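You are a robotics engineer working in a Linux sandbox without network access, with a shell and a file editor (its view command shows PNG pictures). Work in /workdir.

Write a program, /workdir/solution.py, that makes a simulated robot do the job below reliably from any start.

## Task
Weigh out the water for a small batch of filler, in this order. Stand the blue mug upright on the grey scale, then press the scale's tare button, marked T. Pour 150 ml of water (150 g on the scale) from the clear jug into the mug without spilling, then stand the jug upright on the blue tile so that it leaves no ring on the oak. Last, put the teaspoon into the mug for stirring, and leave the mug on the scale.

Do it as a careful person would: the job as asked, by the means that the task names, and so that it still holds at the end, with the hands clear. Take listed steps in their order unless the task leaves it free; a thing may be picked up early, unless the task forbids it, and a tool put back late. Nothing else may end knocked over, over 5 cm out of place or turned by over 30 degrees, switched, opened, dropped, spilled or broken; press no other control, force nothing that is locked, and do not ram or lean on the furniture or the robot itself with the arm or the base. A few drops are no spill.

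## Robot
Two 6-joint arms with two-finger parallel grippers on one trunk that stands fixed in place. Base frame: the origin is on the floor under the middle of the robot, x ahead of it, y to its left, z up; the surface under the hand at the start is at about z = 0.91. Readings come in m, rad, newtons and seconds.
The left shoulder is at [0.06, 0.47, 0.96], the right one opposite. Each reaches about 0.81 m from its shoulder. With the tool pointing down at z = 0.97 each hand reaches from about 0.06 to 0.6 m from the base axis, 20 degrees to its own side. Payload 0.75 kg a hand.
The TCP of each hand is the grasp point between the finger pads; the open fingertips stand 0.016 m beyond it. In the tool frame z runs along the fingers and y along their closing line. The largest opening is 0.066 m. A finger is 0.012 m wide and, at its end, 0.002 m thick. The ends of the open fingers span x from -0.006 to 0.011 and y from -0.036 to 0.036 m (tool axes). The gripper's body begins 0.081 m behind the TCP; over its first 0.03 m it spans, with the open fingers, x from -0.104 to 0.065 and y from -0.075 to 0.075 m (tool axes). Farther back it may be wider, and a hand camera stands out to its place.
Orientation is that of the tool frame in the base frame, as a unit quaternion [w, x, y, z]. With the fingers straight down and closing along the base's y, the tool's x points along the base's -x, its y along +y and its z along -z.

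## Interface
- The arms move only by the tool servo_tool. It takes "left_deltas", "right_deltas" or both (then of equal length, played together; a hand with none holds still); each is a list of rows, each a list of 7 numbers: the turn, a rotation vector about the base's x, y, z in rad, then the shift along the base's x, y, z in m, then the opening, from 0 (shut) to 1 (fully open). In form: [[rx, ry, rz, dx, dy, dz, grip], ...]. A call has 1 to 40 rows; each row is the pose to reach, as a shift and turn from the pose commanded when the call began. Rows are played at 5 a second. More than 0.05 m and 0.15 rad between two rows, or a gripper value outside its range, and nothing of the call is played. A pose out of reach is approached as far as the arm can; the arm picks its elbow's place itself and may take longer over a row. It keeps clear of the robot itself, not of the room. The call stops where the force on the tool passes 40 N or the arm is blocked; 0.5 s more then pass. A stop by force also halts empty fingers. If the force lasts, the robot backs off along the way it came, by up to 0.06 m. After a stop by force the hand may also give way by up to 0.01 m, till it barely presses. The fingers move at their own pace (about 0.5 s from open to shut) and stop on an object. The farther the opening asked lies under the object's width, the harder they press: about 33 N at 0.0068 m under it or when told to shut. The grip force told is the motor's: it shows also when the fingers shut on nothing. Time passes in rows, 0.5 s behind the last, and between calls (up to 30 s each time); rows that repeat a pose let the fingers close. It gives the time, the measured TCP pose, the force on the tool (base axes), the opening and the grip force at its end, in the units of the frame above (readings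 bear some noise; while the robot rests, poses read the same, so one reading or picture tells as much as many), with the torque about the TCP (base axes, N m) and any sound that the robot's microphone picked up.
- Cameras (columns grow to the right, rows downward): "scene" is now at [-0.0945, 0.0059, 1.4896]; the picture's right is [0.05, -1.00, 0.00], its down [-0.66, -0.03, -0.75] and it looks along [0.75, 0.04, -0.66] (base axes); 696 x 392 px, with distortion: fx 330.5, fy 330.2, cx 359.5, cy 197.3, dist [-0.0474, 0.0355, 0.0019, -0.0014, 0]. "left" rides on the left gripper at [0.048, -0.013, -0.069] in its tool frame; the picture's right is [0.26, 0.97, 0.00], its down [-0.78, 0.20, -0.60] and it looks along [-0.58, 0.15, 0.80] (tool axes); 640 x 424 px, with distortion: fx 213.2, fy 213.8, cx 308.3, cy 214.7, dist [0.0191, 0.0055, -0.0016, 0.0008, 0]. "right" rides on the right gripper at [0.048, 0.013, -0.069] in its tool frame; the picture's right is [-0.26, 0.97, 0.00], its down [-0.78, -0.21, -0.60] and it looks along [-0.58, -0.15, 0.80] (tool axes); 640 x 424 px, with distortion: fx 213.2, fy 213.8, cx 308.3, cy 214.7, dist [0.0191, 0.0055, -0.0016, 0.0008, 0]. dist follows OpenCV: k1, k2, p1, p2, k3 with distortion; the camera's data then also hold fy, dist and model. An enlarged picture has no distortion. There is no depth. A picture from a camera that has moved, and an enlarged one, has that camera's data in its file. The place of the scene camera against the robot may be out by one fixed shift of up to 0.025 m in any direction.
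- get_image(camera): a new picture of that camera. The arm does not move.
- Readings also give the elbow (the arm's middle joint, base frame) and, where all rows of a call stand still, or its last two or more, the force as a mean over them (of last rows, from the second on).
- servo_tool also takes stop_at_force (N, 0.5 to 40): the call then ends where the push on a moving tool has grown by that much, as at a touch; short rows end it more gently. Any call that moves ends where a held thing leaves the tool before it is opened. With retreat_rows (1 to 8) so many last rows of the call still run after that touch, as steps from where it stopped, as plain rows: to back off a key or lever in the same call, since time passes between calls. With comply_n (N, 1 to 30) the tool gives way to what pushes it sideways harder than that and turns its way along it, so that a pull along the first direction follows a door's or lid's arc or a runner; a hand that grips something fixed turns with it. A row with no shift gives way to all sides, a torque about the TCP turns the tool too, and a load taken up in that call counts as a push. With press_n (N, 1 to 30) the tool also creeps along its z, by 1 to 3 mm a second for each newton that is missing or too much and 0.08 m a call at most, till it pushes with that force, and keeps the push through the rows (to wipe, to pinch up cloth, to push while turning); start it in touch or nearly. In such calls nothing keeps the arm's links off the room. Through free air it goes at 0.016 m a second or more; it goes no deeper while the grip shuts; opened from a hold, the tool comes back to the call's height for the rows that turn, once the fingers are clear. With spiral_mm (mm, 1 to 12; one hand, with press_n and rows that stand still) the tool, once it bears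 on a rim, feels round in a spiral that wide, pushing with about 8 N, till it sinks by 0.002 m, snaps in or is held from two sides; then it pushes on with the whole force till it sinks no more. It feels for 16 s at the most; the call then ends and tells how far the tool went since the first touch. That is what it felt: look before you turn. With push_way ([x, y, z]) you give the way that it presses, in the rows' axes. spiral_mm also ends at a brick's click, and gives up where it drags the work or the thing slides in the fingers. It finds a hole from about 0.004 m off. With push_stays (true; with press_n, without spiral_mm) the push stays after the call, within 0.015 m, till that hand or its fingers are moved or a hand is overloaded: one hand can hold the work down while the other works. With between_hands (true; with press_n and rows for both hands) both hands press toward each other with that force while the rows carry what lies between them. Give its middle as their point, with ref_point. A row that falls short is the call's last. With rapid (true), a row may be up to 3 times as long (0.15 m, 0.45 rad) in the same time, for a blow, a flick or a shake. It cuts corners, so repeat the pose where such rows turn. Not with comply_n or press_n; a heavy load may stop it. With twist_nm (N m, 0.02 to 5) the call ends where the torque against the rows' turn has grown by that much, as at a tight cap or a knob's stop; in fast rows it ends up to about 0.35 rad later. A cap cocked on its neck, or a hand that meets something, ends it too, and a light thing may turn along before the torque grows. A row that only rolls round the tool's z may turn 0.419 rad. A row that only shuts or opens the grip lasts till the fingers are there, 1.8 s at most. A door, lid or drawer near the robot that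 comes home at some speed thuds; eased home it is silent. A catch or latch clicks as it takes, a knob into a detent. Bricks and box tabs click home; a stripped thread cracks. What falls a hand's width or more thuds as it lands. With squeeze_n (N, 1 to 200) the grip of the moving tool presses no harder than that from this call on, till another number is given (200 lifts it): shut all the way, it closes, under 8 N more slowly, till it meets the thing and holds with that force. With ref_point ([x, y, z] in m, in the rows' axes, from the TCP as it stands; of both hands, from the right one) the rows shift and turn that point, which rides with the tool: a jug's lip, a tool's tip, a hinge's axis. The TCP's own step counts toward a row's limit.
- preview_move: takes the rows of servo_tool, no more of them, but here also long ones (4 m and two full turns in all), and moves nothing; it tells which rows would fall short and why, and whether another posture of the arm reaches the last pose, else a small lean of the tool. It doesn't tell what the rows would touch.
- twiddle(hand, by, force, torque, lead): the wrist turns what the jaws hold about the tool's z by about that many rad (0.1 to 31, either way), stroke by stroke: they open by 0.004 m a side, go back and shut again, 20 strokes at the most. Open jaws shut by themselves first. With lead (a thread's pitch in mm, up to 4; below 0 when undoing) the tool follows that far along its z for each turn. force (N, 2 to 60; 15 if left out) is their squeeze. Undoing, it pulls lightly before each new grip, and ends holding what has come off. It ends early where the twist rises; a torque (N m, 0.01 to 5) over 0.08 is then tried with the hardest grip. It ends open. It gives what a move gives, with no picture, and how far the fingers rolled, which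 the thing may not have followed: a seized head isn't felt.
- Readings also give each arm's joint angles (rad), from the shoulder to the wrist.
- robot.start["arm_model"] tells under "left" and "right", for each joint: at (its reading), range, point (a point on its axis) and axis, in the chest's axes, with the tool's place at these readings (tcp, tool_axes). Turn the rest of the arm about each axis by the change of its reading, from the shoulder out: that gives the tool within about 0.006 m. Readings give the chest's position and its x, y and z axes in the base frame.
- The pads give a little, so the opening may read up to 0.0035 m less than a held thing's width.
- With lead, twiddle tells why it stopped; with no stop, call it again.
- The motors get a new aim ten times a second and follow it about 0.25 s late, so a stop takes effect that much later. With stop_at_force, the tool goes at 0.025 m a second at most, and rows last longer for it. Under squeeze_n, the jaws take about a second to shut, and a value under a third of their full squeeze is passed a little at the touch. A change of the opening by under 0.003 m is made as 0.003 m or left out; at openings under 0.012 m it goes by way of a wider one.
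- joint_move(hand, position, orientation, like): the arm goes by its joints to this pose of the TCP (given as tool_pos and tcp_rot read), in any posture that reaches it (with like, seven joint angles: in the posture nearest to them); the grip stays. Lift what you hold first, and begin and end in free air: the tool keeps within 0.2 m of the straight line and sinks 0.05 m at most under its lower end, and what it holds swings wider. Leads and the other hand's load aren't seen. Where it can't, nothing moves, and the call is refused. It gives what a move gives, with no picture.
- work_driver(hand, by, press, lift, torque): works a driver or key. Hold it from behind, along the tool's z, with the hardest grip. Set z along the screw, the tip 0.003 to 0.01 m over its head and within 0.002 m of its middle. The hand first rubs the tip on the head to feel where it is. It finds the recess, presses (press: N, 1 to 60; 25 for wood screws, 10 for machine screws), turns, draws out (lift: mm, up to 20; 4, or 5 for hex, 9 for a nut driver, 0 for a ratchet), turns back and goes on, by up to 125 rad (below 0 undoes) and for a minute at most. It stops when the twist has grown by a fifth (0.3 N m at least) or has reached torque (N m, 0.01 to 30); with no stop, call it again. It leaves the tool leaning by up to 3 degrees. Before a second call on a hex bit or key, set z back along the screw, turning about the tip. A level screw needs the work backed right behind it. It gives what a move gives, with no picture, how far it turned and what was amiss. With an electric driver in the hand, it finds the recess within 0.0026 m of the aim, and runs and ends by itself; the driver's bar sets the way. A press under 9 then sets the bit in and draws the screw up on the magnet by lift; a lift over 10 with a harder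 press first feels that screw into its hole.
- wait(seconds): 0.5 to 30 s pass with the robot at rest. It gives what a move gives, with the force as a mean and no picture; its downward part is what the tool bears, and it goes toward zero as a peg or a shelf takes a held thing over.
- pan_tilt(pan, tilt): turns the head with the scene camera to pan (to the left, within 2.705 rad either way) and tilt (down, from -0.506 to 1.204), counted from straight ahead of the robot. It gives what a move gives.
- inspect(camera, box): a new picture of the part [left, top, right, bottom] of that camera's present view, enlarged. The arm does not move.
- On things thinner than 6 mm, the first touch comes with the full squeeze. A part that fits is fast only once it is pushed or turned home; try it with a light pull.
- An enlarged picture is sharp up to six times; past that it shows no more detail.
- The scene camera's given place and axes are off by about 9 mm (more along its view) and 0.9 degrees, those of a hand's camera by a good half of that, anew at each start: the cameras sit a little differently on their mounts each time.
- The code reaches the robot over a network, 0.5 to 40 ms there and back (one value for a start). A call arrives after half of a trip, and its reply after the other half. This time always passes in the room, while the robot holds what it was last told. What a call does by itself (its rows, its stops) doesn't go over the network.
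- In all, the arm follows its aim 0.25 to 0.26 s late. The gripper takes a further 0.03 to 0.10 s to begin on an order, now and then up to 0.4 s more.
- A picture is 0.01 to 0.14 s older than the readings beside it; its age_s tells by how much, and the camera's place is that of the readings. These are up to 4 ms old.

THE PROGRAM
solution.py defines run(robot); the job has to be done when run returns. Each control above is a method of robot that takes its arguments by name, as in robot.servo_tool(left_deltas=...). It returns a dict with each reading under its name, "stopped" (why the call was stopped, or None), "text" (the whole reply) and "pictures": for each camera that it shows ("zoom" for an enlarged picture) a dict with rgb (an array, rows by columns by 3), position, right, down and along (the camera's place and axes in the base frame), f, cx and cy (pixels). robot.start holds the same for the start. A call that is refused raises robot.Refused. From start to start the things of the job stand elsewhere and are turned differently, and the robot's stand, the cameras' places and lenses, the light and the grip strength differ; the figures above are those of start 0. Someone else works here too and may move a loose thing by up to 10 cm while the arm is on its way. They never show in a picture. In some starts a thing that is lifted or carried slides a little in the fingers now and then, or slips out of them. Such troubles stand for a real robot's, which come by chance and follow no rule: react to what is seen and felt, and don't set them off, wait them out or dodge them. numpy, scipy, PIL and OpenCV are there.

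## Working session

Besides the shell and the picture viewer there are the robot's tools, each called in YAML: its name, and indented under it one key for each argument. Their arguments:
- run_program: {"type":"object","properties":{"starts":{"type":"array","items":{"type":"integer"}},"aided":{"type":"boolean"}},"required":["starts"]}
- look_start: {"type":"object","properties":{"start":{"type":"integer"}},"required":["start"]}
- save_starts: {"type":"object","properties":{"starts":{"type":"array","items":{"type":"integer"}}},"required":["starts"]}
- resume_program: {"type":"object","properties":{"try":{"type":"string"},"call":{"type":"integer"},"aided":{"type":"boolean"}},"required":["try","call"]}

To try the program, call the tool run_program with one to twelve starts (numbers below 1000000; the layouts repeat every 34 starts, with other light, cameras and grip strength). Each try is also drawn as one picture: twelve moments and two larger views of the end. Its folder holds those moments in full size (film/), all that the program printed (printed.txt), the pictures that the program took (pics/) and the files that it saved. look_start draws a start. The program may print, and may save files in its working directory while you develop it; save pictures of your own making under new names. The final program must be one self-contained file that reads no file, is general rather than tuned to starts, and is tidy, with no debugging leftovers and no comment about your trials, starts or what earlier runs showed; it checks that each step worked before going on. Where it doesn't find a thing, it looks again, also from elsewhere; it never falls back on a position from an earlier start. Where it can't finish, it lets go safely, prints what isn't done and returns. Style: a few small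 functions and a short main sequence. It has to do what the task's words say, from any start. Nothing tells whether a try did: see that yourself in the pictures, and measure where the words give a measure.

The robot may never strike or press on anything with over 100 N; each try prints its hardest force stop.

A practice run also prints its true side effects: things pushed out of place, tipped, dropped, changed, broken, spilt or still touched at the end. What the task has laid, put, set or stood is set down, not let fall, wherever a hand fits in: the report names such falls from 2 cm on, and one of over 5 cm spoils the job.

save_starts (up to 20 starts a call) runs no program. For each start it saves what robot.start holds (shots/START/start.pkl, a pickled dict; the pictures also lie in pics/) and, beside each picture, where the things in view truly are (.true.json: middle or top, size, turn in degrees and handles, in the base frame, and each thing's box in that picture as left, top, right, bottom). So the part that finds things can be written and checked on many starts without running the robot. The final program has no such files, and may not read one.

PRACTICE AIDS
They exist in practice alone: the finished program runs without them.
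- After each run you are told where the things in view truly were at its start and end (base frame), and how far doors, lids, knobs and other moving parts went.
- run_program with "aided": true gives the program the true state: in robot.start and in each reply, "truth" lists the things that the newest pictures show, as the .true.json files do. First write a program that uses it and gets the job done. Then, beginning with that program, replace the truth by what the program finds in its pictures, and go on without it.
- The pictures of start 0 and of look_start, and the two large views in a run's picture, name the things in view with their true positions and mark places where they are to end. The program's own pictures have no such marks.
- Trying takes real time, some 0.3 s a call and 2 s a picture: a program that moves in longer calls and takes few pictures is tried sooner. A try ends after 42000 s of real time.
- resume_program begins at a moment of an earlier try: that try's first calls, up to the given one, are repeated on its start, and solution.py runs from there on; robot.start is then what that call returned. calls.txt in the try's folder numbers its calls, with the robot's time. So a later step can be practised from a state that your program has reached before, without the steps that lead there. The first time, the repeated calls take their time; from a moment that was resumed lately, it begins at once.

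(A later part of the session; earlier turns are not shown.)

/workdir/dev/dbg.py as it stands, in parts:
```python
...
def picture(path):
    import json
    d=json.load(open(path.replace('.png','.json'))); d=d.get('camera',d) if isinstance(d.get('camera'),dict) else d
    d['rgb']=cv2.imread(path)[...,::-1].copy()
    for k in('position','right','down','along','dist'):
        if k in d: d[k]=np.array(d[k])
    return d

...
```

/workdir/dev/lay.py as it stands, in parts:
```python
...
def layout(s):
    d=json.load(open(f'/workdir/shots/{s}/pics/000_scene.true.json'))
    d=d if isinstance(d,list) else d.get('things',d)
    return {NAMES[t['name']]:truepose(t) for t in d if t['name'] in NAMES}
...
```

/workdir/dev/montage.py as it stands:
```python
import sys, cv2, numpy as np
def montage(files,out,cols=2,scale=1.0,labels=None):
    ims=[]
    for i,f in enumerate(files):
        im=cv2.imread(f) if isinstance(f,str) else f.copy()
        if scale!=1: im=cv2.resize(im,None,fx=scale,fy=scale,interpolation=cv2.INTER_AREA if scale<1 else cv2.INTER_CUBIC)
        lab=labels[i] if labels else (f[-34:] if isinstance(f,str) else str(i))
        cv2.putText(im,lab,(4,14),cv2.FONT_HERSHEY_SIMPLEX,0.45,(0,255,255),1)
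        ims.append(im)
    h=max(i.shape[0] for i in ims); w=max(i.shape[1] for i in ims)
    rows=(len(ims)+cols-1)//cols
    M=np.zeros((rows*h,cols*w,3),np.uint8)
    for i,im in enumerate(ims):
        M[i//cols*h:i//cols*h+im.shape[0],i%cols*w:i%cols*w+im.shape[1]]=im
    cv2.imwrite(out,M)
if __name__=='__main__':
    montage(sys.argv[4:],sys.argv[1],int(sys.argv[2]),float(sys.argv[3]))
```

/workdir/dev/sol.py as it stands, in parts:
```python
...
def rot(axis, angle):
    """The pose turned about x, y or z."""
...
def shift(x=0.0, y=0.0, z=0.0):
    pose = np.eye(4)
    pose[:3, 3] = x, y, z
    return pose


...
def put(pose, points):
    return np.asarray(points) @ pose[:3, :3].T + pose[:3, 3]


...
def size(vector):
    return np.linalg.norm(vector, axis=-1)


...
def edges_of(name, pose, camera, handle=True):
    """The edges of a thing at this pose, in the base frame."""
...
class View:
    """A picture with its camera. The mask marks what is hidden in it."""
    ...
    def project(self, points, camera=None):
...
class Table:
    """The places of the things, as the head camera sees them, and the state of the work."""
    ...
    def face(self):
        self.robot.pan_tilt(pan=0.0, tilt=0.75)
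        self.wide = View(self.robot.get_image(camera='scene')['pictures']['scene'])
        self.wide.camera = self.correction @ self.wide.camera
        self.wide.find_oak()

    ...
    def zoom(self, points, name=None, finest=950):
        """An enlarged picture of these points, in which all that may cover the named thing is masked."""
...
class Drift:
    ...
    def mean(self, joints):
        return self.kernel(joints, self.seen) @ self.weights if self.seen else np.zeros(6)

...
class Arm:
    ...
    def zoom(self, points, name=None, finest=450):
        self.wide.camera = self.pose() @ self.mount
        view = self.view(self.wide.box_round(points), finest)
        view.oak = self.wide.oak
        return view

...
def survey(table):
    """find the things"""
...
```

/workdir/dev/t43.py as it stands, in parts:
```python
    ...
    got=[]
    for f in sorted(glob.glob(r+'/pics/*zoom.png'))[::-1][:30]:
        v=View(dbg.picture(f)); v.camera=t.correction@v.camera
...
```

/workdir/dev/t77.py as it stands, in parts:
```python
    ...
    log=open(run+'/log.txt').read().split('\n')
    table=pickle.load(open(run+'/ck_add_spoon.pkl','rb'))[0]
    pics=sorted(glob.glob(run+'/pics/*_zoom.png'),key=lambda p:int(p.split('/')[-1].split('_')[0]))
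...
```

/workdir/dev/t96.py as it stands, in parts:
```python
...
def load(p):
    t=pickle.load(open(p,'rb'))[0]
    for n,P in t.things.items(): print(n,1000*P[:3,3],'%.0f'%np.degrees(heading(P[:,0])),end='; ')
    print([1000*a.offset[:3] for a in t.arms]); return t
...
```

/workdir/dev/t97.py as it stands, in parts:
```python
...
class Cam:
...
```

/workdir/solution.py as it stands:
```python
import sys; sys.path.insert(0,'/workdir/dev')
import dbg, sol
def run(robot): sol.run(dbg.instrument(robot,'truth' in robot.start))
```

```bash
cd /workdir && for d in runs/06[45]_start*; do echo $d $(grep -E "update jug" $d/log.txt | tail -1 | cut -c1-140); done; grep -l "tile" dev/t9*.py | head; sed -n 1,60p dev/dbg.py
```

```text
runs/064_start24 -- update jug True (617 499 918 y137 t0)
runs/064_start26 -- update jug True (756 291 918 y117 t0)
runs/065_start1 -- update jug True (765 145 918 y103 t0)
runs/065_start15 -- update jug True (666 188 918 y61 t0)
runs/065_start19 -- update jug True (657 -20 918 y102 t0)
runs/065_start2 -- update jug True (647 310 918 y47 t0)
runs/065_start20 -- update jug True (698 365 918 y-165 t0)
runs/065_start21 -- update jug True (694 332 918 y65 t0)
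runs/065_start22 -- update jug True (614 255 918 y-156 t0)
runs/065_start23 -- update jug True (730 244 918 y112 t0)
runs/065_start29 -- update jug True (707 328 918 y112 t0)
runs/065_start6 -- update jug True (545 249 918 y73 t0)
dev/t95.py
dev/t96.py
dev/t97.py
dev/t98.py
dev/t99.py
import sys; sys.path.insert(0,'/workdir/dev')
import sol, numpy as np, cv2, pickle, time
T0=time.time()
from sol import *
np.set_printoptions(precision=1,suppress=True,linewidth=200)
N={'mug':'mug','scale':'batch scale','jug':'gauging jug','tile':'navy wall tile','spoon':'teaspoon'}
def tpose(t):
    c=np.array(t['centre']); yaw=np.radians(t['yaw']); off={'mug':0.019,'gauging jug':0.023}.get(t['name'],0)
    return flat(c[0]-off*np.cos(yaw),c[1]-off*np.sin(yaw),yaw,t['foot_top_z'][0])
def truths(robot): return {t['name']:t for t in robot.get_image(camera='scene').get('truth',[])}
def align(things,tr):
    ns=[n for n in('mug','scale','jug','tile') if N[n] in tr]
    A=np.array([things[n][:2,3] for n in ns]); B=np.array([tpose(tr[N[n]])[:2,3] for n in ns])
    a,b=A-A.mean(0),B-B.mean(0); th=np.arctan2((a[:,0]*b[:,1]-a[:,1]*b[:,0]).sum(),(a*b).sum())
    return shift(*B.mean(0))@rot('z',th)@shift(*-A.mean(0))
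MID=dict(mug=[.019,0,.0475],jug=[.023,0,.06],spoon=[0,0,.007],scale=[0,0,.009],tile=[0,0,.004])
def compare(robot,A,name,P,tag=''):
    t=truths(robot).get(N[name])
    if t: P=A@P; print('   #',tag,name,'belief-truth',1000*(put(P,MID[name])-t['centre']),'yaw %.0f/%.0f tilt %.1f/%.0f'%(np.degrees(heading(P[:,0])),t['yaw'],np.degrees(np.arccos(min(1,P[2,2]))),t['tilt']))

class Spy:
    """logs all calls into log.txt"""
    def __init__(s,robot,n=0):
        s.r,s.start,s.Refused,s.n,s.f=robot,robot.start,robot.Refused,n,open('log.txt','w',buffering=1)
    def note(s,*a): print('  ',*a,file=s.f)
    table=None
    def __getattr__(s,m):
        def call(**k):
            r=getattr(s.r,m)(**k); s.n+=1; line='%d %s'%(s.n,m)
            if 'time' in r: s.t=r['time']; line+=' t%.1f'%r['time']
            if 'camera' in k: line+=' '+k['camera']
            for side in('left','right'):
                if side+'_deltas' in k:
                    line+=' %s n%d p%s F%s w%.1f'%(side[0],len(k[side+'_deltas']),1000*np.array(r[side+'_tool_pos']),np.array(r[side+'_force']),1000*r[side+'_grip_width'])
            if m=='servo_tool' and 'truth' in r and getattr(s,'table',None):
                for a in s.table.arms:
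                    t={t['name']:t for t in r['truth']}.get(N.get(a.load))
                    if t and a.side+'_deltas' in k:
                        P=shift(*r[a.side+'_tool_pos']); P[:3,:3]=Rotation.from_quat(np.roll(r[a.side+'_tcp_rot'],-1)).as_matrix()
                        line+=' H%s t%d f%d'%(np.round(1000*put(inv(P),t['centre'])).astype(int),t['tilt'],1000*t['foot_top_z'][0])
            if m=='servo_tool' and getattr(s,'table',None):
                for a in s.table.arms:
                    if a.side+'_deltas' in k:
                        P=shift(*r[a.side+'_tool_pos']); P[:3,:3]=Rotation.from_quat(np.roll(r[a.side+'_tcp_rot'],-1)).as_matrix()
                        cmd=[solve(a.side,nudge(a.sent,np.roll(np.array(row[:6]),3))) for row in k[a.side+'_deltas']]
                        with open('joints.pkl','ab') as f: pickle.dump(dict(n=s.n,side=a.side,cmd=np.array(cmd),q=solve(a.side,P),raw=r.get(a.side+'_joint angles'),F=r[a.side+'_force'],M=r[a.side+'_moment'],load=a.load,stop=r.get('stopped'),goal=a.goal,sag=a.sag.copy(),slack=a.slack.copy()),f)
            if r.get('stopped'): line+=' STOP '+str(r['stopped'])+' '+str([(k,v) for k,v in r.items() if 'sound' in k or 'grip_force' in k])
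            for l in r.get('text','').split('\n'):
                if 'sound' in l or 'heard' in l: line+=' | '+l
            print(line,file=s.f); return r
        return call
def checkpoint(tag,table,extra=None):
    r=table.robot; objs=[table]+table.arms
    for o in objs: o.robot=None
    views,table.views=table.views,{k:None for k in table.views}; table.tried=None
    pickle.dump((table,extra,r.n),open('ck_%s.pkl'%tag,'wb')); table.views=views
    for o in objs: o.robot=r
    r.note('CHECKPOINT',tag,r.n)
def restore(path,robot):
    table,extra,n=pickle.load(open(path,'rb')); robot=Spy(robot,n)
```

```bash
cd /workdir && cat > dev/ring.py <<'E'
import numpy as np
def off(j,jy,t,ty):
    a,b=np.radians([jy,ty]); d=np.array(j)-0.023*np.array([np.cos(a),np.sin(a)])-t
    return round(1000*(d@[np.cos(b),np.sin(b)]),1), round(1000*(d@[-np.sin(b),np.cos(b)]),1)
E
python - <<'E'
import sys; sys.path.insert(0,'dev'); from ring import off
for s,*a in [(23,(0.718,0.25),108,(0.722,0.228),7),(22,(0.586,0.248),-155,(0.608,0.258),-73),(2,(0.642,0.325),47,(0.629,0.314),-140),(6,(0.548,0.286),72,(0.543,0.265),-170),(15,(0.652,0.192),61,(0.642,0.173),151),(19,(0.662,0.03),103,(0.644,0.009),-8),(20,(0.669,0.373),-164,(0.687,0.379),-177),(29,(0.71,0.357),112,(0.717,0.336),176),(1,(0.73,0.178),102,(0.739,0.156),-83),(21,(0.686,0.347),66,(0.679,0.329),80)]:
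    print(s,[float(x) for x in off(*a)])
E
grep -n "STOP\|sound\|heard" runs/065_start15/log.txt | cut -c1-260 | head; awk '/STEP put the teaspoon/{f=1} f' runs/065_start15/log.txt | cut -c1-170 | head -60
```

```text
23 [3.1, -0.3]
22 [-0.1, -1.2]
2 [5.8, 2.7]
6 [2.2, 0.5]
15 [0.5, 1.5]
19 [23.1, 1.8]
20 [-4.1, -0.1]
29 [-1.6, 0.2]
1 [-0.0, -4.2]
21 [-3.4, 1.8]
168:90 servo_tool t118.6 r n1 p[ 501.4 -168.3  947. ] F[ 8.4  4.  12.1] w0.0 | heard: click
475:281 servo_tool t274.0 r n40 p[ 322.6 -157.9 1001.7] F[-2.2  0.   0.5] w0.0 H[21 22 83] t13 f907 STOP stopped in row 4 (right hand): the held thing left the tool; the commanded pose is now the measured one [('left_grip_force', 0.0), ('right_grip_force', 25.
   == STEP put the teaspoon into the mug wall 2270 cpu 36
   CHECKPOINT add_spoon 259
260 inspect scene
   -- match mug 0.62
   -- locate mug (459 -59 928 y125 t0) 0.61
   -- update mug True (459 -59 928 y125 t0)
261 inspect scene
   -- match spoon 0.7
   -- locate spoon (308 -144 910 y87 t0) 0.69
   -- update spoon True (308 -144 910 y87 t0)
   >> take spoon
262 servo_tool t259.5 r n27 p[ 285.1 -204.1 1033.1] F[-4.1 -5.3 -1.1] w30.0
263 servo_tool t260.2 r n1 p[ 287.2 -199.9 1033.6] F[8.5 8.1 5.2] w30.0
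264 inspect scene
265 get_image right
   -- register  n110 [ 1.7  1.5 -2.3  1.4  1.  -1.8]
   -- match spoon 0.7
   -- match spoon 0.55
266 servo_tool t263.0 r n8 p[ 287.7 -185.5  961.2] F[1.7 0.6 6. ] w30.0
267 servo_tool t263.8 r n1 p[ 288.3 -187.6  960.8] F[-8.2 -9.3 -4.1] w30.0
268 inspect scene
269 get_image right
   -- register  n91 [-0.7  0.7  3.2 -7.1 20.  -3.5]
   -- match spoon 0.67
   -- match spoon 0.74
270 servo_tool t265.8 r n4 p[ 286.3 -184.2  940.3] F[1.4 1.3 6.1] w30.0
271 servo_tool t266.5 r n1 p[ 288.3 -182.8  941.1] F[-8.8 -8.9 -1.1] w30.0
272 servo_tool t267.2 r n1 p[ 287.4 -183.7  933. ] F[2.1 1.4 6.1] w30.0
273 servo_tool t267.9 r n1 p[ 287.1 -183.6  928.9] F[1.1 0.4 6.9] w30.0
274 servo_tool t268.7 r n1 p[ 287.5 -184.1  927.8] F[ 4.   2.6 16.2] w29.6
   -- descend [-0.6 -0.5 -0.2  3.6  1.7 -3.6]
275 servo_tool t269.4 r n1 p[ 287.5 -184.   928. ] F[3.2 3.5 5.4] w29.6
276 inspect scene
277 get_image right
   -- register  n58 [-0.9 -0.5  2.6 -7.3  9.7 -4.4]
   -- match spoon 0.71
   -- match spoon 0.86
278 servo_tool t270.9 r n1 p[ 288.  -184.   928.1] F[8.5 5.7 6.2] w6.8
279 servo_tool t272.1 r n3 p[ 287.7 -183.9  948.9] F[-0.1  0.9 -8.9] w6.8 H[-24   0  16] t0 f931
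280 get_image scene
   -- track 0 (308 -144 930 y87 t0) ERR [-2.5 -0.2 -0.5] yaw 86 tilt 0
281 servo_tool t274.0 r n40 p[ 322.6 -157.9 1001.7] F[-2.2  0.   0.5] w0.0 H[21 22 83] t13 f907 STOP stopped in row 4 (right hand): the held thing left the tool; the comm
   >> recover
282 servo_tool t275.2 l n3 p[ 287.7  496.9 1190. ] F[ -4.   -2.8 -11.6] w34.2
   >> release
283 servo_tool t275.9 r n1 p[ 324.4 -157.5 1001.3] F[ 0.5 -0.7 -1. ] w30.0
284 servo_tool t278.0 r n8 p[ 326.9 -161.5 1076.1] F[-0.1  1.2 -8.2] w30.0
285 servo_tool t284.6 r n30 p[ 283.3 -531.8 1194.1] F[5.3 0.8 2.2] w30.0
286 inspect scene
   -- match scale 0.84
   -- locate scale (458 -76 910 y6 t0) 0.79
   -- update scale True (458 -76 910 y6 t0)
287 inspect scene
   -- match tile 1.0
   -- locate tile (664 187 910 y151 t0) 0.72
   -- update tile True (665 189 910 y153 t0)
288 inspect scene
   -- match cup 0.9
   -- locate cup (674 -185 910 y167 t0) 0.90
   -- update cup True (674 -185 910 y167 t0)
```

```bash
cd /workdir && cp dev/sol.py solution.py && python -c "import solution; print('ok')" && grep -nE "open\(|pickle|truth|dbg|imwrite" solution.py; ls runs | sed 's/.*start//' | sort -n | uniq | tr '\n' ' '
```

```text
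ok
0 1 2 3 4 5 6 7 8 9 10 11 12 13 14 15 16 17 18 19 20 21 22 23 24 25 26 27 28 29 30 31 34 35 36 37 38 39 40 41 42 43 44 45 46 47 48 49 50 51 52 53 68 69 70 71 72 73 74 75 76 77 78 79 80 81 82 83 84 85 86 87 102 103 104 105 106 107 108 109 110 111 112 113 114 115 116 117 118 119 120 121 136 137 138 139 140 141 142 143 144 145 146 147 148 149 150 151 152 153 154 155 170 171 172 173 174 175 176 177 178 
```

run_program:
  starts: [54,55,56,57,58,59,60,61,62,63,32,33]

```text
start 54: the program ran to its end; ended at 365 s after 349 calls; force stops 0; side effects: none; picture: runs/066_start54/film.png
truly, at the start (base frame, m): mug middle [0.609, -0.025, 0.957], turned 97.0 degrees; batch scale middle [0.53, 0.238, 0.919], turned -90.0 degrees; batch scale tare button middle [0.444, 0.183, 0.929], slid to -0.0 (shut 0.0, open 0.002); gauging jug middle [0.412, 0.406, 0.97], turned -169.0 degrees; navy wall tile middle [0.687, 0.379, 0.914], turned -178.0 degrees; teaspoon middle [0.338, 0.127, 0.917], turned 74.0 degrees
truly, at the end (base frame, m): mug middle [0.531, 0.225, 0.975], turned -136.0 degrees; batch scale middle [0.53, 0.238, 0.919], turned -90.0 degrees; batch scale tare button middle [0.444, 0.183, 0.929], slid to -0.0 (shut 0.0, open 0.002); gauging jug middle [0.671, 0.372, 0.978], turned -163.0 degrees; navy wall tile middle [0.687, 0.379, 0.914], turned -177.0 degrees; teaspoon middle [0.566, 0.245, 1.0], turned 177.0 degrees
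truly, parts that move: batch scale tare button slides from 0 (shut) to 2 (open) mm: -0 at the start, -0 to 2 on the way, -0 at the end
Trying to put the teaspoon into the mug: the spoon is no longer where it was.
Done, with 151 g of water in the mug.

start 55: the program ran to its end; ended at 425 s after 376 calls; force stops 0; side effects: none; picture: runs/066_start55/film.png
truly, at the start (base frame, m): mug middle [0.681, -0.199, 0.957], turned -19.0 degrees; batch scale middle [0.533, 0.094, 0.919], turned 136.0 degrees; gauging jug middle [0.507, 0.351, 0.97], turned -7.0 degrees; navy wall tile middle [0.679, 0.329, 0.914], turned 80.0 degrees; teaspoon middle [0.341, 0.142, 0.917], turned 107.0 degrees
truly, at the end (base frame, m): mug middle [0.517, 0.074, 0.975], turned -134.0 degrees; batch scale middle [0.533, 0.094, 0.919], turned 136.0 degrees; batch scale tare button middle [0.552, 0.194, 0.929], slid to -0.0 (shut 0.0, open 0.002); gauging jug middle [0.688, 0.348, 0.978], turned 66.0 degrees; navy wall tile middle [0.679, 0.329, 0.914], turned 80.0 degrees; teaspoon middle [0.549, 0.076, 0.999], turned 156.0 degrees
truly, parts that move: batch scale tare button slides from 0 (shut) to 2 (open) mm: -0 at the start, -0 to 2 on the way, -0 at the end
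Trying to stand the mug on the scale: the handle of the mug points elsewhere.
Trying to stand the mug on the scale: the mug is no longer where it was.
Done, with 151 g of water in the mug.

start 56: the program ran to its end; ended at 329 s after 319 calls; force stops 0; side effects: none; picture: runs/066_start56/film.png
truly, at the start (base frame, m): mug middle [0.599, -0.356, 0.957], turned -53.0 degrees; batch scale middle [0.527, -0.042, 0.919], turned -159.0 degrees; batch scale tare button middle [0.445, 0.019, 0.929], slid to -0.0 (shut 0.0, open 0.002); gauging jug middle [0.434, 0.191, 0.97], turned 141.0 degrees; navy wall tile middle [0.608, 0.258, 0.914], turned -73.0 degrees; teaspoon middle [0.344, -0.053, 0.917], turned 82.0 degrees
truly, at the end (base frame, m): mug middle [0.529, -0.073, 0.975], turned -48.0 degrees; batch scale middle [0.527, -0.042, 0.919], turned -160.0 degrees; batch scale tare button middle [0.445, 0.019, 0.929], slid to -0.0 (shut 0.0, open 0.002); gauging jug middle [0.583, 0.259, 0.978], turned 170.0 degrees; navy wall tile middle [0.608, 0.258, 0.914], turned -73.0 degrees; teaspoon middle [0.54, -0.051, 1.0], turned -157.0 degrees
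truly, parts that move: batch scale tare button slides from 0 (shut) to 2 (open) mm: -0 at the start, -0 to 2 on the way, -0 at the end
Trying to stand the mug on the scale: the handle of the mug points elsewhere.
Done, with 151 g of water in the mug.

start 57: the program ran to its end; ended at 403 s after 384 calls; force stops 0; side effects: none; picture: runs/066_start57/film.png
truly, at the start (base frame, m): mug middle [0.596, -0.382, 0.957], turned -95.0 degrees; batch scale middle [0.619, -0.05, 0.919], turned -90.0 degrees; batch scale tare button middle [0.533, -0.105, 0.929], slid to -0.0 (shut 0.0, open 0.002); gauging jug middle [0.578, 0.179, 0.97], turned 86.0 degrees; navy wall tile middle [0.722, 0.228, 0.914], turned 7.0 degrees; teaspoon middle [0.357, -0.077, 0.917], turned -147.0 degrees
truly, at the end (base frame, m): mug middle [0.583, -0.034, 0.975], turned -124.0 degrees; batch scale middle [0.619, -0.05, 0.919], turned -90.0 degrees; batch scale tare button middle [0.533, -0.105, 0.929], slid to -0.0 (shut 0.0, open 0.002); gauging jug middle [0.704, 0.246, 0.978], turned 120.0 degrees; navy wall tile middle [0.722, 0.228, 0.914], turned 7.0 degrees; teaspoon middle [0.618, -0.015, 1.001], turned -177.0 degrees
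truly, parts that move: batch scale tare button slides from 0 (shut) to 2 (open) mm: -0 at the start, -0 to 2 on the way, -0 at the end
Trying to stand the mug on the scale: the mug is no longer where it was.
Done, with 151 g of water in the mug.

start 58: the program ran to its end; ended at 392 s after 359 calls; force stops 0; side effects: none; picture: runs/066_start58/film.png
truly, at the start (base frame, m): mug middle [0.516, -0.167, 0.957], turned -28.0 degrees; batch scale middle [0.582, 0.194, 0.919], turned -88.0 degrees; batch scale tare button middle [0.498, 0.136, 0.929], slid to -0.0 (shut 0.0, open 0.002); gauging jug middle [0.48, 0.365, 0.97], turned 100.0 degrees; navy wall tile middle [0.615, 0.49, 0.914], turned 70.0 degrees; teaspoon middle [0.341, 0.168, 0.917], turned 5.0 degrees
truly, at the end (base frame, m): mug middle [0.581, 0.186, 0.975], turned -149.0 degrees; batch scale middle [0.582, 0.194, 0.919], turned -88.0 degrees; batch scale tare button middle [0.498, 0.136, 0.929], slid to -0.0 (shut 0.0, open 0.002); gauging jug middle [0.597, 0.505, 0.978], turned 130.0 degrees; navy wall tile middle [0.615, 0.49, 0.914], turned 70.0 degrees; teaspoon middle [0.619, 0.196, 1.0], turned -176.0 degrees
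truly, parts that move: batch scale tare button slides from 0 (shut) to 2 (open) mm: -0 at the start, -0 to 2 on the way, -0 at the end
Done, with 149 g of water in the mug.

start 59: the program ran to its end; ended at 335 s after 323 calls; force stops 0; side effects: none; picture: runs/066_start59/film.png
truly, at the start (base frame, m): mug middle [0.557, -0.299, 0.957], turned -77.0 degrees; batch scale middle [0.501, -0.014, 0.919], turned 177.0 degrees; batch scale tare button middle [0.45, 0.074, 0.929], slid to -0.0 (shut 0.0, open 0.002); gauging jug middle [0.366, 0.189, 0.97], turned -127.0 degrees; navy wall tile middle [0.553, 0.288, 0.914], turned -47.0 degrees; teaspoon middle [0.319, -0.042, 0.917], turned -60.0 degrees
truly, at the end (base frame, m): mug middle [0.5, -0.041, 0.975], turned -94.0 degrees; batch scale middle [0.501, -0.014, 0.919], turned 177.0 degrees; batch scale tare button middle [0.45, 0.074, 0.929], slid to -0.0 (shut 0.0, open 0.002); gauging jug middle [0.547, 0.264, 0.978], turned -94.0 degrees; navy wall tile middle [0.553, 0.288, 0.914], turned -47.0 degrees; teaspoon middle [0.517, -0.019, 0.996], turned -162.0 degrees
truly, parts that move: batch scale tare button slides from 0 (shut) to 2 (open) mm: -0 at the start, -0 to 2 on the way, -0 at the end
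Trying to stand the mug on the scale: the mug is no longer where it was.
Done, with 153 g of water in the mug.

start 60: the program ran to its end; ended at 378 s after 361 calls; force stops 1, the hardest at 40 N; side effects: none; picture: runs/066_start60/film.png
truly, at the start (base frame, m): mug middle [0.611, -0.236, 0.957], turned 75.0 degrees; batch scale middle [0.6, 0.063, 0.919], turned -178.0 degrees; gauging jug middle [0.45, 0.258, 0.97], turned 140.0 degrees; navy wall tile middle [0.739, 0.265, 0.914], turned -164.0 degrees; teaspoon middle [0.443, 0.004, 0.917], turned 84.0 degrees
truly, at the end (base frame, m): mug middle [0.591, 0.038, 0.975], turned -134.0 degrees; batch scale middle [0.6, 0.063, 0.919], turned -178.0 degrees; batch scale tare button middle [0.542, 0.147, 0.929], slid to -0.0 (shut 0.0, open 0.002); gauging jug middle [0.724, 0.281, 0.978], turned 122.0 degrees; navy wall tile middle [0.739, 0.265, 0.914], turned -164.0 degrees; teaspoon middle [0.585, 0.042, 0.997], turned 31.0 degrees
truly, parts that move: batch scale tare button slides from 0 (shut) to 2 (open) mm: -0 at the start, -0 to 2 on the way, -0 at the end
Done, with 149 g of water in the mug.

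start 61: the program ran to its end; ended at 290 s after 280 calls; force stops 0; side effects: none; picture: runs/066_start61/film.png
truly, at the start (base frame, m): mug middle [0.451, -0.37, 0.957], turned 120.0 degrees; batch scale middle [0.606, -0.07, 0.919], turned -90.0 degrees; batch scale tare button middle [0.52, -0.125, 0.929], slid to -0.0 (shut 0.0, open 0.002); gauging jug middle [0.389, 0.059, 0.97], turned 82.0 degrees; navy wall tile middle [0.674, 0.183, 0.914], turned 116.0 degrees; teaspoon middle [0.403, -0.079, 0.917], turned -16.0 degrees
truly, at the end (base frame, m): mug middle [0.583, -0.052, 0.975], turned -129.0 degrees; batch scale middle [0.606, -0.07, 0.919], turned -90.0 degrees; batch scale tare button middle [0.52, -0.125, 0.929], slid to -0.0 (shut 0.0, open 0.002); gauging jug middle [0.668, 0.203, 0.978], turned 95.0 degrees; navy wall tile middle [0.674, 0.183, 0.914], turned 116.0 degrees; teaspoon middle [0.622, -0.036, 1.002], turned -175.0 degrees
truly, parts that move: batch scale tare button slides from 0 (shut) to 2 (open) mm: -0 at the start, -0 to 2 on the way, -0 at the end
Done, with 149 g of water in the mug.

start 62: the program ran to its end; ended at 392 s after 357 calls; force stops 0; side effects: none; picture: runs/066_start62/film.png
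truly, at the start (base frame, m): mug middle [0.408, -0.2, 0.957], turned -38.0 degrees; batch scale middle [0.53, 0.041, 0.919], turned -90.0 degrees; batch scale tare button middle [0.444, -0.014, 0.929], slid to -0.0 (shut 0.0, open 0.002); gauging jug middle [0.423, 0.259, 0.97], turned -131.0 degrees; navy wall tile middle [0.729, 0.228, 0.914], turned -149.0 degrees; teaspoon middle [0.337, -0.044, 0.917], turned -123.0 degrees
truly, at the end (base frame, m): mug middle [0.54, 0.029, 0.975], turned -122.0 degrees; batch scale middle [0.53, 0.041, 0.919], turned -90.0 degrees; batch scale tare button middle [0.444, -0.014, 0.929], slid to -0.0 (shut 0.0, open 0.002); gauging jug middle [0.718, 0.245, 0.978], turned 107.0 degrees; navy wall tile middle [0.729, 0.228, 0.914], turned -149.0 degrees; teaspoon middle [0.53, 0.035, 0.998], turned 32.0 degrees
truly, parts that move: batch scale tare button slides from 0 (shut) to 2 (open) mm: -0 at the start, -0 to 2 on the way, -0 at the end
Trying to put the teaspoon into the mug: the spoon is no longer where it was.
Done, with 149 g of water in the mug.

start 63: the program ran to its end; ended at 401 s after 384 calls; force stops 0; side effects: none; picture: runs/066_start63/film.png
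truly, at the start (base frame, m): mug middle [0.592, -0.052, 0.957], turned -17.0 degrees; batch scale middle [0.53, 0.115, 0.919], turned -90.0 degrees; batch scale tare button middle [0.444, 0.06, 0.929], slid to -0.0 (shut 0.0, open 0.002); gauging jug middle [0.447, 0.34, 0.97], turned 47.0 degrees; navy wall tile middle [0.717, 0.336, 0.914], turned 176.0 degrees; teaspoon middle [0.308, 0.153, 0.917], turned 22.0 degrees
truly, at the end (base frame, m): mug middle [0.521, 0.059, 0.975], turned -112.0 degrees; batch scale middle [0.53, 0.115, 0.919], turned -90.0 degrees; batch scale tare button middle [0.444, 0.06, 0.929], slid to -0.0 (shut 0.0, open 0.002); gauging jug middle [0.72, 0.355, 0.978], turned 80.0 degrees; navy wall tile middle [0.717, 0.336, 0.914], turned 176.0 degrees; teaspoon middle [0.552, 0.07, 1.001], turned 168.0 degrees
truly, parts that move: batch scale tare button slides from 0 (shut) to 2 (open) mm: -0 at the start, -0 to 2 on the way, -0 at the end
Trying to stand the mug on the scale: the handle of the mug points elsewhere.
Trying to pour the water: the handle of the jug points elsewhere.
Done, with 149 g of water in the mug.

start 32: the program ran to its end; ended at 468 s after 399 calls; force stops 0; side effects: none; picture: runs/066_start32/film.png
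truly, at the start (base frame, m): mug middle [0.464, -0.132, 0.957], turned -41.0 degrees; batch scale middle [0.534, 0.166, 0.919], turned 86.0 degrees; batch scale tare button middle [0.623, 0.215, 0.929], slid to -0.0 (shut 0.0, open 0.002); gauging jug middle [0.339, 0.407, 0.97], turned -42.0 degrees; navy wall tile middle [0.55, 0.388, 0.914], turned 161.0 degrees; teaspoon middle [0.279, 0.07, 0.917], turned 90.0 degrees
truly, at the end (base frame, m): mug middle [0.503, 0.155, 0.975], turned -154.0 degrees; batch scale middle [0.534, 0.166, 0.919], turned 86.0 degrees; batch scale tare button middle [0.623, 0.215, 0.929], slid to -0.0 (shut 0.0, open 0.002); gauging jug middle [0.544, 0.366, 0.978], turned -100.0 degrees; navy wall tile middle [0.55, 0.388, 0.914], turned 160.0 degrees; teaspoon middle [0.535, 0.146, 0.999], turned 113.0 degrees
truly, parts that move: batch scale tare button slides from 0 (shut) to 2 (open) mm: -0 at the start, -0 to 2 on the way, -0 at the end
Trying to put the teaspoon into the mug: the spoon is no longer where it was.
Done, with 147 g of water in the mug.

start 33: the program ran to its end; ended at 366 s after 354 calls; force stops 0; side effects: none; picture: runs/066_start33/film.png
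truly, at the start (base frame, m): mug middle [0.529, -0.351, 0.957], turned 151.0 degrees; batch scale middle [0.631, -0.038, 0.919], turned -94.0 degrees; batch scale tare button middle [0.541, -0.087, 0.929], slid to -0.0 (shut 0.0, open 0.002); gauging jug middle [0.483, 0.175, 0.97], turned 147.0 degrees; navy wall tile middle [0.718, 0.132, 0.914], turned -163.0 degrees; teaspoon middle [0.395, -0.033, 0.917], turned -53.0 degrees
truly, at the end (base frame, m): mug middle [0.594, -0.037, 0.975], turned -155.0 degrees; batch scale middle [0.631, -0.038, 0.919], turned -94.0 degrees; batch scale tare button middle [0.541, -0.087, 0.929], slid to -0.0 (shut 0.0, open 0.002); gauging jug middle [0.703, 0.142, 0.978], turned 66.0 degrees; navy wall tile middle [0.718, 0.132, 0.914], turned -163.0 degrees; teaspoon middle [0.602, -0.011, 0.997], turned -52.0 degrees
truly, parts that move: batch scale tare button slides from 0 (shut) to 2 (open) mm: -0 at the start, -0 to 2 on the way, -0 at the end
Done, with 151 g of water in the mug.
```

```bash
cd /workdir && cp solution.py dev/sol_v066.py && python - <<'E'
import sys; sys.path.insert(0,'dev'); from ring import off
for s,*a in [(54,(0.671,0.372),-163,(0.687,0.379),-177),(55,(0.688,0.348),66,(0.679,0.329),80),(56,(0.583,0.259),170,(0.608,0.258),-73),(57,(0.704,0.246),120,(0.722,0.228),7),(58,(0.597,0.505),130,(0.615,0.49),70),(59,(0.547,0.264),-94,(0.553,0.288),-47),(60,(0.724,0.281),122,(0.739,0.265),-164),(61,(0.668,0.203),95,(0.674,0.183),116),(62,(0.718,0.245),107,(0.729,0.228),-149),(63,(0.72,0.355),80,(0.717,0.336),176),(32,(0.544,0.366),-100,(0.55,0.388),160),(33,(0.703,0.142),66,(0.718,0.132),-163)]:
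    print(s,[float(x) for x in off(*a)])
E
ls runs/066_start60 runs/066_start60/film; grep -n -i -B3 -A3 "stop" runs/066_start60/calls.txt | cut -c1-220 | head -30; grep -c . runs/066_start60/calls.txt; grep -n wait runs/066_start60/calls.txt; ls runs/066_start60/pics | tail -30 | tr '\n' ' '
```

```text
54 [-6.0, 0.6]
55 [-2.0, 0.0]
56 [2.2, -3.1]
57 [-6.7, -1.1]
58 [-3.6, 2.1]
59 [-2.2, -3.9]
60 [3.7, 2.6]
61 [-0.9, 4.9]
62 [6.2, 2.1]
63 [0.7, 3.7]
32 [2.1, 0.1]
33 [26.5, 3.4]
runs/066_start60:
calls.txt
film
film.png
pics
printed.txt
solution.py

runs/066_start60/film:
00_0s.png
01_14s.png
02_59s.png
03_76s.png
04_99s.png
05_120s.png
06_154s.png
07_189s.png
08_222s.png
09_260s.png
10_332s.png
11_378s.png
361
257:257 265.9 s wait
348_zoom.json 348_zoom.png 353_zoom.json 353_zoom.png 354_right.json 354_right.png 359_zoom.json 359_zoom.png 360_right.json 360_right.png 371_zoom.json 371_zoom.png 372_right.json 372_right.png 378_zoom.json 378_zoom.png 379_right.json 379_right.png 390_zoom.json 390_zoom.png 391_zoom.json 391_zoom.png 392_zoom.json 392_zoom.png 393_zoom.json 393_zoom.png 394_zoom.json 394_zoom.png 395_zoom.json 395_zoom.png 
```

```bash
cd /workdir && cat > dev/t101.py <<'E'
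import numpy as np
D=[(24,(0.596,0.501),135,(0.615,0.49),70),(26,(0.736,0.287),108,(0.739,0.265),-164),(23,(0.718,0.25),108,(0.722,0.228),7),(22,(0.586,0.248),-155,(0.608,0.258),-73),(2,(0.642,0.325),47,(0.629,0.314),-140),(6,(0.548,0.286),72,(0.543,0.265),-170),(15,(0.652,0.192),61,(0.642,0.173),151),(19,(0.662,0.03),103,(0.644,0.009),-8),(20,(0.669,0.373),-164,(0.687,0.379),-177),(29,(0.71,0.357),112,(0.717,0.336),176),(1,(0.73,0.178),102,(0.739,0.156),-83),(21,(0.686,0.347),66,(0.679,0.329),80),
(54,(0.671,0.372),-163,(0.687,0.379),-177),(55,(0.688,0.348),66,(0.679,0.329),80),(56,(0.583,0.259),170,(0.608,0.258),-73),(57,(0.704,0.246),120,(0.722,0.228),7),(58,(0.597,0.505),130,(0.615,0.49),70),(59,(0.547,0.264),-94,(0.553,0.288),-47),(60,(0.724,0.281),122,(0.739,0.265),-164),(61,(0.668,0.203),95,(0.674,0.183),116),(62,(0.718,0.245),107,(0.729,0.228),-149),(63,(0.72,0.355),80,(0.717,0.336),176),(32,(0.544,0.366),-100,(0.55,0.388),160),(33,(0.703,0.142),66,(0.718,0.132),-163)]
A=[];y=[]
for s,j,jy,t,ty in D:
    a,b=np.radians([jy,ty]); h=np.array([np.cos(a),np.sin(a)]); d=np.array(j)-0.023*h-t; n=np.array([-np.sin(b),np.cos(b)])
    u=np.array(t)-[-0.09,0]; u/=np.linalg.norm(u); v=u[::-1]*[-1,1]
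    A.append([n@u,n@v,n@h,n@(h[::-1]*[-1,1])]); y.append(1000*d@n); print(s,'radial %.1f tang %.1f | across %.1f  n.u %.2f'%(1000*d@u,1000*d@v,y[-1],n@u))
A,y=np.array(A),np.array(y)
for cols in([0,1],[0,1,2,3],[2,3],[0]):
    x,*_=np.linalg.lstsq(A[:,cols],y,rcond=None); print(cols,x.round(1),np.sqrt(np.mean(y**2)).round(2),np.std(y-A[:,cols]@x).round(2))
E
python dev/t101.py; grep -n -E "set_down|refine|seen" dev/dbg.py | head; awk '/STEP stand the jug/{f=1} /STEP put the/{f=0} f' runs/065_start1/log.txt | cut -c1-170
```

```text
24 radial -5.3 tang -2.8 | across 0.8  n.u -0.58
26 radial 4.0 tang -1.1 | across 1.0  n.u -0.03
23 radial 3.0 tang -0.7 | across -0.3  n.u 0.15
22 radial -1.2 tang 0.1 | across -1.2  n.u 1.00
2 radial -4.8 tang -4.3 | across 2.7  n.u 0.28
6 radial -2.3 tang 0.0 | across 0.5  n.u -0.22
15 radial -1.4 tang -0.8 | across 1.5  n.u -0.67
19 radial 23.2 tang -1.7 | across 1.8  n.u 0.15
20 radial 3.8 tang -1.5 | across -0.1  n.u -0.39
29 radial 1.4 tang -0.9 | across 0.2  n.u -0.45
1 radial -4.2 tang 0.3 | across -4.2  n.u 1.00
21 radial -3.3 tang -1.8 | across 1.8  n.u -0.84
54 radial 5.3 tang -2.9 | across 0.6  n.u -0.39
55 radial -1.1 tang -1.7 | across 0.0  n.u -0.84
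56 radial -3.2 tang -2.0 | across -3.1  n.u 1.00
57 radial -6.8 tang -0.1 | across -1.1  n.u 0.15
58 radial -4.1 tang -0.3 | across 2.1  n.u -0.58
59 radial -4.4 tang 0.8 | across -3.9  n.u 0.95
60 radial -3.7 tang -2.5 | across 2.6  n.u -0.03
61 radial -4.6 tang -1.9 | across 4.9  n.u -0.98
62 radial -5.5 tang -3.7 | across 2.1  n.u 0.27
63 radial -2.3 tang -3.0 | across 3.7  n.u -0.45
32 radial -1.4 tang 1.6 | across 0.1  n.u -0.78
33 radial -25.8 tang -6.9 | across 3.4  n.u 0.13
[0, 1] [-2.3 -0.9] 2.32 1.64
[0, 1, 2, 3] [-3.1 -0.3 -0.7 -1.1] 2.32 1.55
[2, 3] [-0.4  0.6] 2.32 2.21
[0] [-2.4] 2.32 1.74
96:    for n in('take','set_down','release','put_back','recover','bring_round','stream','weigh','watch'): wrap(sol,n,None,True)
   == STEP stand the jug on the tile wall 2803 cpu 92
   CHECKPOINT stand_jug 460
461 inspect scene
   -- match tile None
   -- update tile True (765 144 910 y97 t0)
   >> set_down tile
462 servo_tool t500.8 l n3 p[ 611.7  128.8 1012.6] F[ 15.8 -14.   -7.2] w8.8 H[ 18 -51  14] t2 f936
463 servo_tool t502.0 l n3 p[ 644.8  160.1 1022.3] F[-16.    9.4  -0.2] w8.8 H[ 18 -51  15] t2 f946
464 servo_tool t503.1 l n3 p[ 675.7  190.7 1023.3] F[-17.4   8.3   0.8] w8.8 H[ 18 -51  14] t2 f947
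465 servo_tool t504.2 l n3 p[ 707.3  223.2 1024.5] F[-18.9   6.9   1.1] w8.8 H[ 19 -51  15] t2 f948
466 servo_tool t504.9 l n1 p[ 718.2  233.4 1023.3] F[-19.5   6.9   0.5] w8.8 H[ 18 -51  15] t2 f947
467 servo_tool t505.7 l n1 p[ 717.7  232.6 1015.1] F[ 1.9 -0.1  2.6] w8.8 H[ 18 -51  14] t3 f939
468 inspect scene
469 get_image left
   -- register  n0 [0. 0. 0. 0. 0. 0.]
   -- match tile 0.91
470 get_image left
   -- register  n0 [0. 0. 0. 0. 0. 0.]
471 inspect scene
   -- register ['jug'] n62 [   6.6    2.3   -0.7  -36.5   17.3 -139.1]
   -- register ['jug'] n68 [   0.1    2.6    2.3  -50.4 -204.9  -46.2]
   -- register ['jug'] n67 [  -0.     2.6    2.3  -82.6 -450.8  -11.5]
   -- register ['jug'] n49 [  -4.3    1.3    0.9  -70.2 -501.9  150.1]
472 get_image scene
   -- track 11 (760 143 941 y93 t3) ERR [ 7.6  3.  -1.4] yaw 94 tilt 3
473 servo_tool t508.4 l n3 p[ 715.7  230.4 1013.5] F[-17.5  10.    0.9] w8.8 H[ 18 -50  15] t2 f937
474 servo_tool t509.5 l n3 p[ 713.3  228.2 1010.4] F[-17.2  10.5   2.2] w8.8 H[ 19 -51  15] t1 f935
475 servo_tool t510.2 l n1 p[ 712.6  227.6 1008.8] F[-17.3  10.2   1.7] w8.8 H[ 19 -51  15] t0 f933
476 servo_tool t510.9 l n1 p[ 711.3  227.9 1004.8] F[ 21.7 -11.1  -6.1] w8.8 H[ 19 -51  14] t1 f928
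477 servo_tool t511.6 l n1 p[ 710.1  227.6 1008.7] F[ 20.6 -11.7  -8.7] w8.8 H[ 19 -51  15] t0 f933
478 servo_tool t512.4 l n1 p[ 709.4  227.5 1002.9] F[ 3.3 -2.   4.1] w8.8 H[ 18 -51  14] t0 f927
479 servo_tool t513.1 l n1 p[709.5 227.6 996.9] F[-2.   2.3  2.7] w8.8 H[ 19 -51  15] t0 f921
480 servo_tool t513.8 l n1 p[709.2 227.1 993.9] F[1.  0.4 3.9] w8.8 H[ 19 -50  14] t0 f918
481 servo_tool t514.5 l n1 p[709.3 227.  993.4] F[-1.5  1.7  5.3] w8.8 H[ 19 -51  15] t0 f918
   -- descend [-1.9 -1.  -1.9  1.2 -5.9  4.8]
482 inspect scene
483 servo_tool t515.7 l n3 p[ 708.1  226.9 1004.3] F[  0.1   0.6 -10.3] w8.8 H[ 18 -51  15] t0 f928
484 servo_tool t516.4 l n1 p[ 709.   226.3 1008.9] F[ -0.8   0.1 -11.6] w8.8 H[ 19 -51  15] t0 f933
485 servo_tool t517.2 l n1 p[ 712.   228.3 1009.1] F[-18.5   9.    0.9] w8.8 H[ 19 -51  15] t1 f933
486 servo_tool t517.9 l n1 p[ 713.4  229.8 1007.7] F[-19.4   8.7   0.9] w8.8 H[ 19 -51  14] t0 f932
487 servo_tool t518.6 l n1 p[713.4 229.2 998.9] F[ 4.1 -1.8  3.6] w8.8 H[ 19 -51  15] t0 f923
488 servo_tool t519.3 l n1 p[713.1 229.9 994.7] F[ 4.5 -1.1  4.3] w8.8 H[ 18 -51  15] t0 f918
489 servo_tool t520.1 l n1 p[713.5 229.8 993.5] F[-1.2  1.3  5.7] w8.8 H[ 19 -51  14] t0 f918
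   -- descend [-0.7  0.2  0.3  2.4 -1.3 -1.1]
490 inspect scene
   >> release
491 servo_tool t521.3 l n1 p[713.2 230.  992.3] F[-1.6  0.9  0.1] w33.8
492 servo_tool t523.5 l n8 p[638.6 227.  988.5] F[17.4 -9.6 -6.5] w33.8
493 servo_tool t530.6 l n33 p[ 272.9  526.1 1185.6] F[8.1 1.  4.2] w33.8
494 inspect scene
   -- match jug 0.63
   -- locate jug (765 145 918 y102 t0) 0.66
   -- update jug True (765 145 918 y102 t0)
```

```bash
cd /workdir && cat dev/lay.py | head -30; cat > dev/t102.py <<'E'
"""radial bias of the survey per thing"""
import sys; sys.path.insert(0,'/workdir/dev')
from t97 import *
def two(d):
    s=int(d.split('start')[1])
    if s%34>31: return
    L=layout(s%34); t=Table(Cam(d)); t.face()
    if abs(t.wide.camera[1,2])>0.04: return
    try: survey(t)
    except Trouble as e: return
    T=t.things; ns=('scale','mug','jug','tile')
    A=np.array([T[n][:2,3] for n in ns]); B=np.array([L[n][:2,3] for n in ns])
    a,b=A-A.mean(0),B-B.mean(0); th=np.arctan2((a[:,0]*b[:,1]-a[:,1]*b[:,0]).sum(),(a*b).sum()); M=shift(*B.mean(0))@rot('z',th)@shift(*-A.mean(0))
    out=[]
    for n in ns:
        e=(M@T[n]-L[n])[:2,3]; u=L[n][:2,3]-[-0.09,0]; u/=size(u); out.append([e@u,e@(u[::-1]*[-1,1]),e@L[n][:2,0],e@L[n][:2,1]])
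    return 1000*np.array(out)
if __name__=='__main__':
    from multiprocessing import Pool
    ds={int(d.split('start')[1]):d for d in sorted(glob.glob('runs/0[2-9]*_start*')) if glob.glob(d+'/pics/00[1-9]_scene.png') and not d.startswith('runs/063')}
    R=np.array([r for r in Pool(2).map(two,[d for s,d in sorted(ds.items())],1) if r is not None])
    np.set_printoptions(precision=2,suppress=True); print(len(R),'rows scale mug jug tile; cols radial tang own-x own-y'); print(np.median(R,0)); print(R.std(0))
E
OMP_NUM_THREADS=1 python dev/t102.py
```

```text
import sys; sys.path.insert(0,'/workdir/dev')
import json,glob,numpy as np
from vis import truepose
NAMES={'mug':'mug','batch scale':'scale','gauging jug':'jug','navy wall tile':'tile','teaspoon':'spoon'}
def layout(s):
    d=json.load(open(f'/workdir/shots/{s}/pics/000_scene.true.json'))
    d=d if isinstance(d,list) else d.get('things',d)
    return {NAMES[t['name']]:truepose(t) for t in d if t['name'] in NAMES}
if __name__=='__main__':
    for s in range(32):
        L=layout(s); print(s,' '.join('%s(%.2f %.2f %4d)'%(k,*L[k][:2,3],np.degrees(np.arctan2(L[k][1,0],L[k][0,0]))) for k in('mug','scale','jug','tile','spoon') if k in L))
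131 rows scale mug jug tile; cols radial tang own-x own-y
[[-0.6  -0.36  0.25 -0.61]
 [ 0.67 -1.89  0.29 -0.17]
 [ 0.29  1.18  0.57 -0.4 ]
 [ 1.14  0.98 -0.03  0.56]]
[[0.67 0.39 0.61 0.57]
 [0.86 0.92 1.57 1.63]
 [1.15 1.11 1.28 1.39]
 [0.95 0.62 1.26 1.36]]
```

```bash
cd /workdir && cat > dev/t103.py <<'E'
import sys,glob,re; sys.path.insert(0,'/workdir/dev')
import sol; from sol import *; import dbg,pickle
for k,d in enumerate(sys.argv[1:]):
    table,_,n=pickle.load(open(d+'/ck_add_spoon.pkl','rb'))
    zs=sorted(glob.glob(d+'/pics/*zoom.png'),key=lambda p:int(p.split('/')[-1].split('_')[0]))
    best=None
    for p in zs:
        v=View(dbg.picture(p),950)
        if size(v.camera[:3,3]-table.wide.camera[:3,3])>0.1: continue
        v.camera=table.correction@v.camera
        c=v.project(put(table.things['jug'],[0,0,0.06]))
        if size(c-v.extent/2)<25: best=p,v
    p,v=best; print(p); im=cv2.resize(v.rgb,None,fx=3,fy=3,interpolation=cv2.INTER_CUBIC); im=np.clip(im*(110/im.mean()),0,255).astype('uint8')
    for name,col in(('jug',(255,0,0)),('tile',(0,255,0))):
        for q in v.project(edges_of(name,table.things[name],v.camera)[:,:3]): cv2.circle(im,tuple(np.int32(q*3+1)),1,col,-1)
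    c=np.int32(v.project(put(table.things['jug'],[0,0,0.04]))*3); im=im[max(c[1]-270,0):c[1]+230,max(c[0]-300,0):c[0]+300]
    cv2.imwrite('dev/j_%d.png'%k,im[...,::-1])
E
python dev/t103.py runs/065_start1 runs/065_start21 runs/064_start24 runs/065_start22 && python dev/montage.py dev/m1.png 2 1.0 dev/j_[0-3].png
```

```text
runs/065_start1/pics/548_zoom.png
runs/065_start21/pics/391_zoom.pngTraceback (most recent call last):
  File "/workdir/dev/t103.py", line 13, in <module>
    p,v=best; print(p); im=cv2.resize(v.rgb,None,fx=3,fy=3,interpolation=cv2.INTER_CUBIC); im=np.clip(im*(110/im.mean()),0,255).astype('uint8')
    ^^^
TypeError: cannot unpack non-iterable NoneType object
```

View /workdir/dev/m1.png

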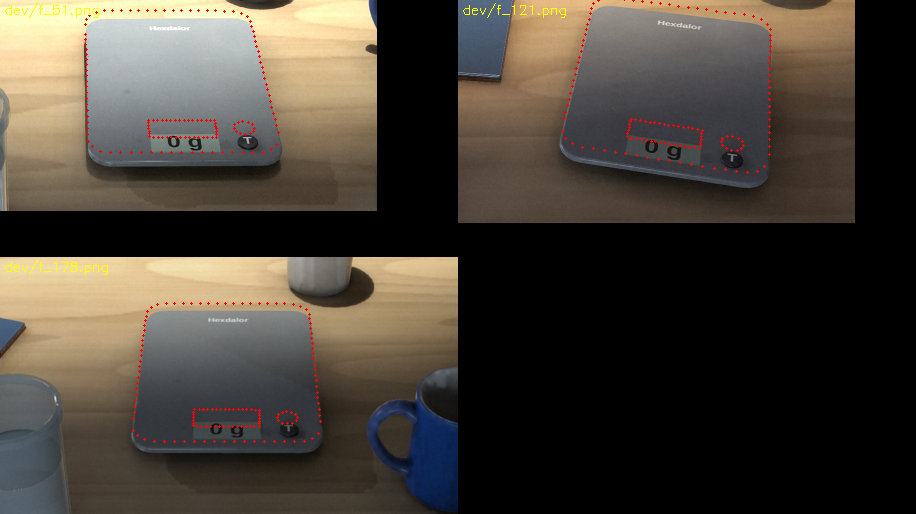

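```bash
cd /workdir && sed -i 's/<25: best/<70: best/' dev/t103.py && python dev/t103.py runs/065_start1 runs/065_start21 runs/064_start24 runs/065_start22 && python dev/montage.py dev/m1.png 2 1.0 dev/j_[0-3].png
```

```text
runs/065_start1/pics/548_zoom.png
runs/065_start21/pics/405_zoom.png
runs/064_start24/pics/329_zoom.png
runs/065_start22/pics/342_zoom.png
```

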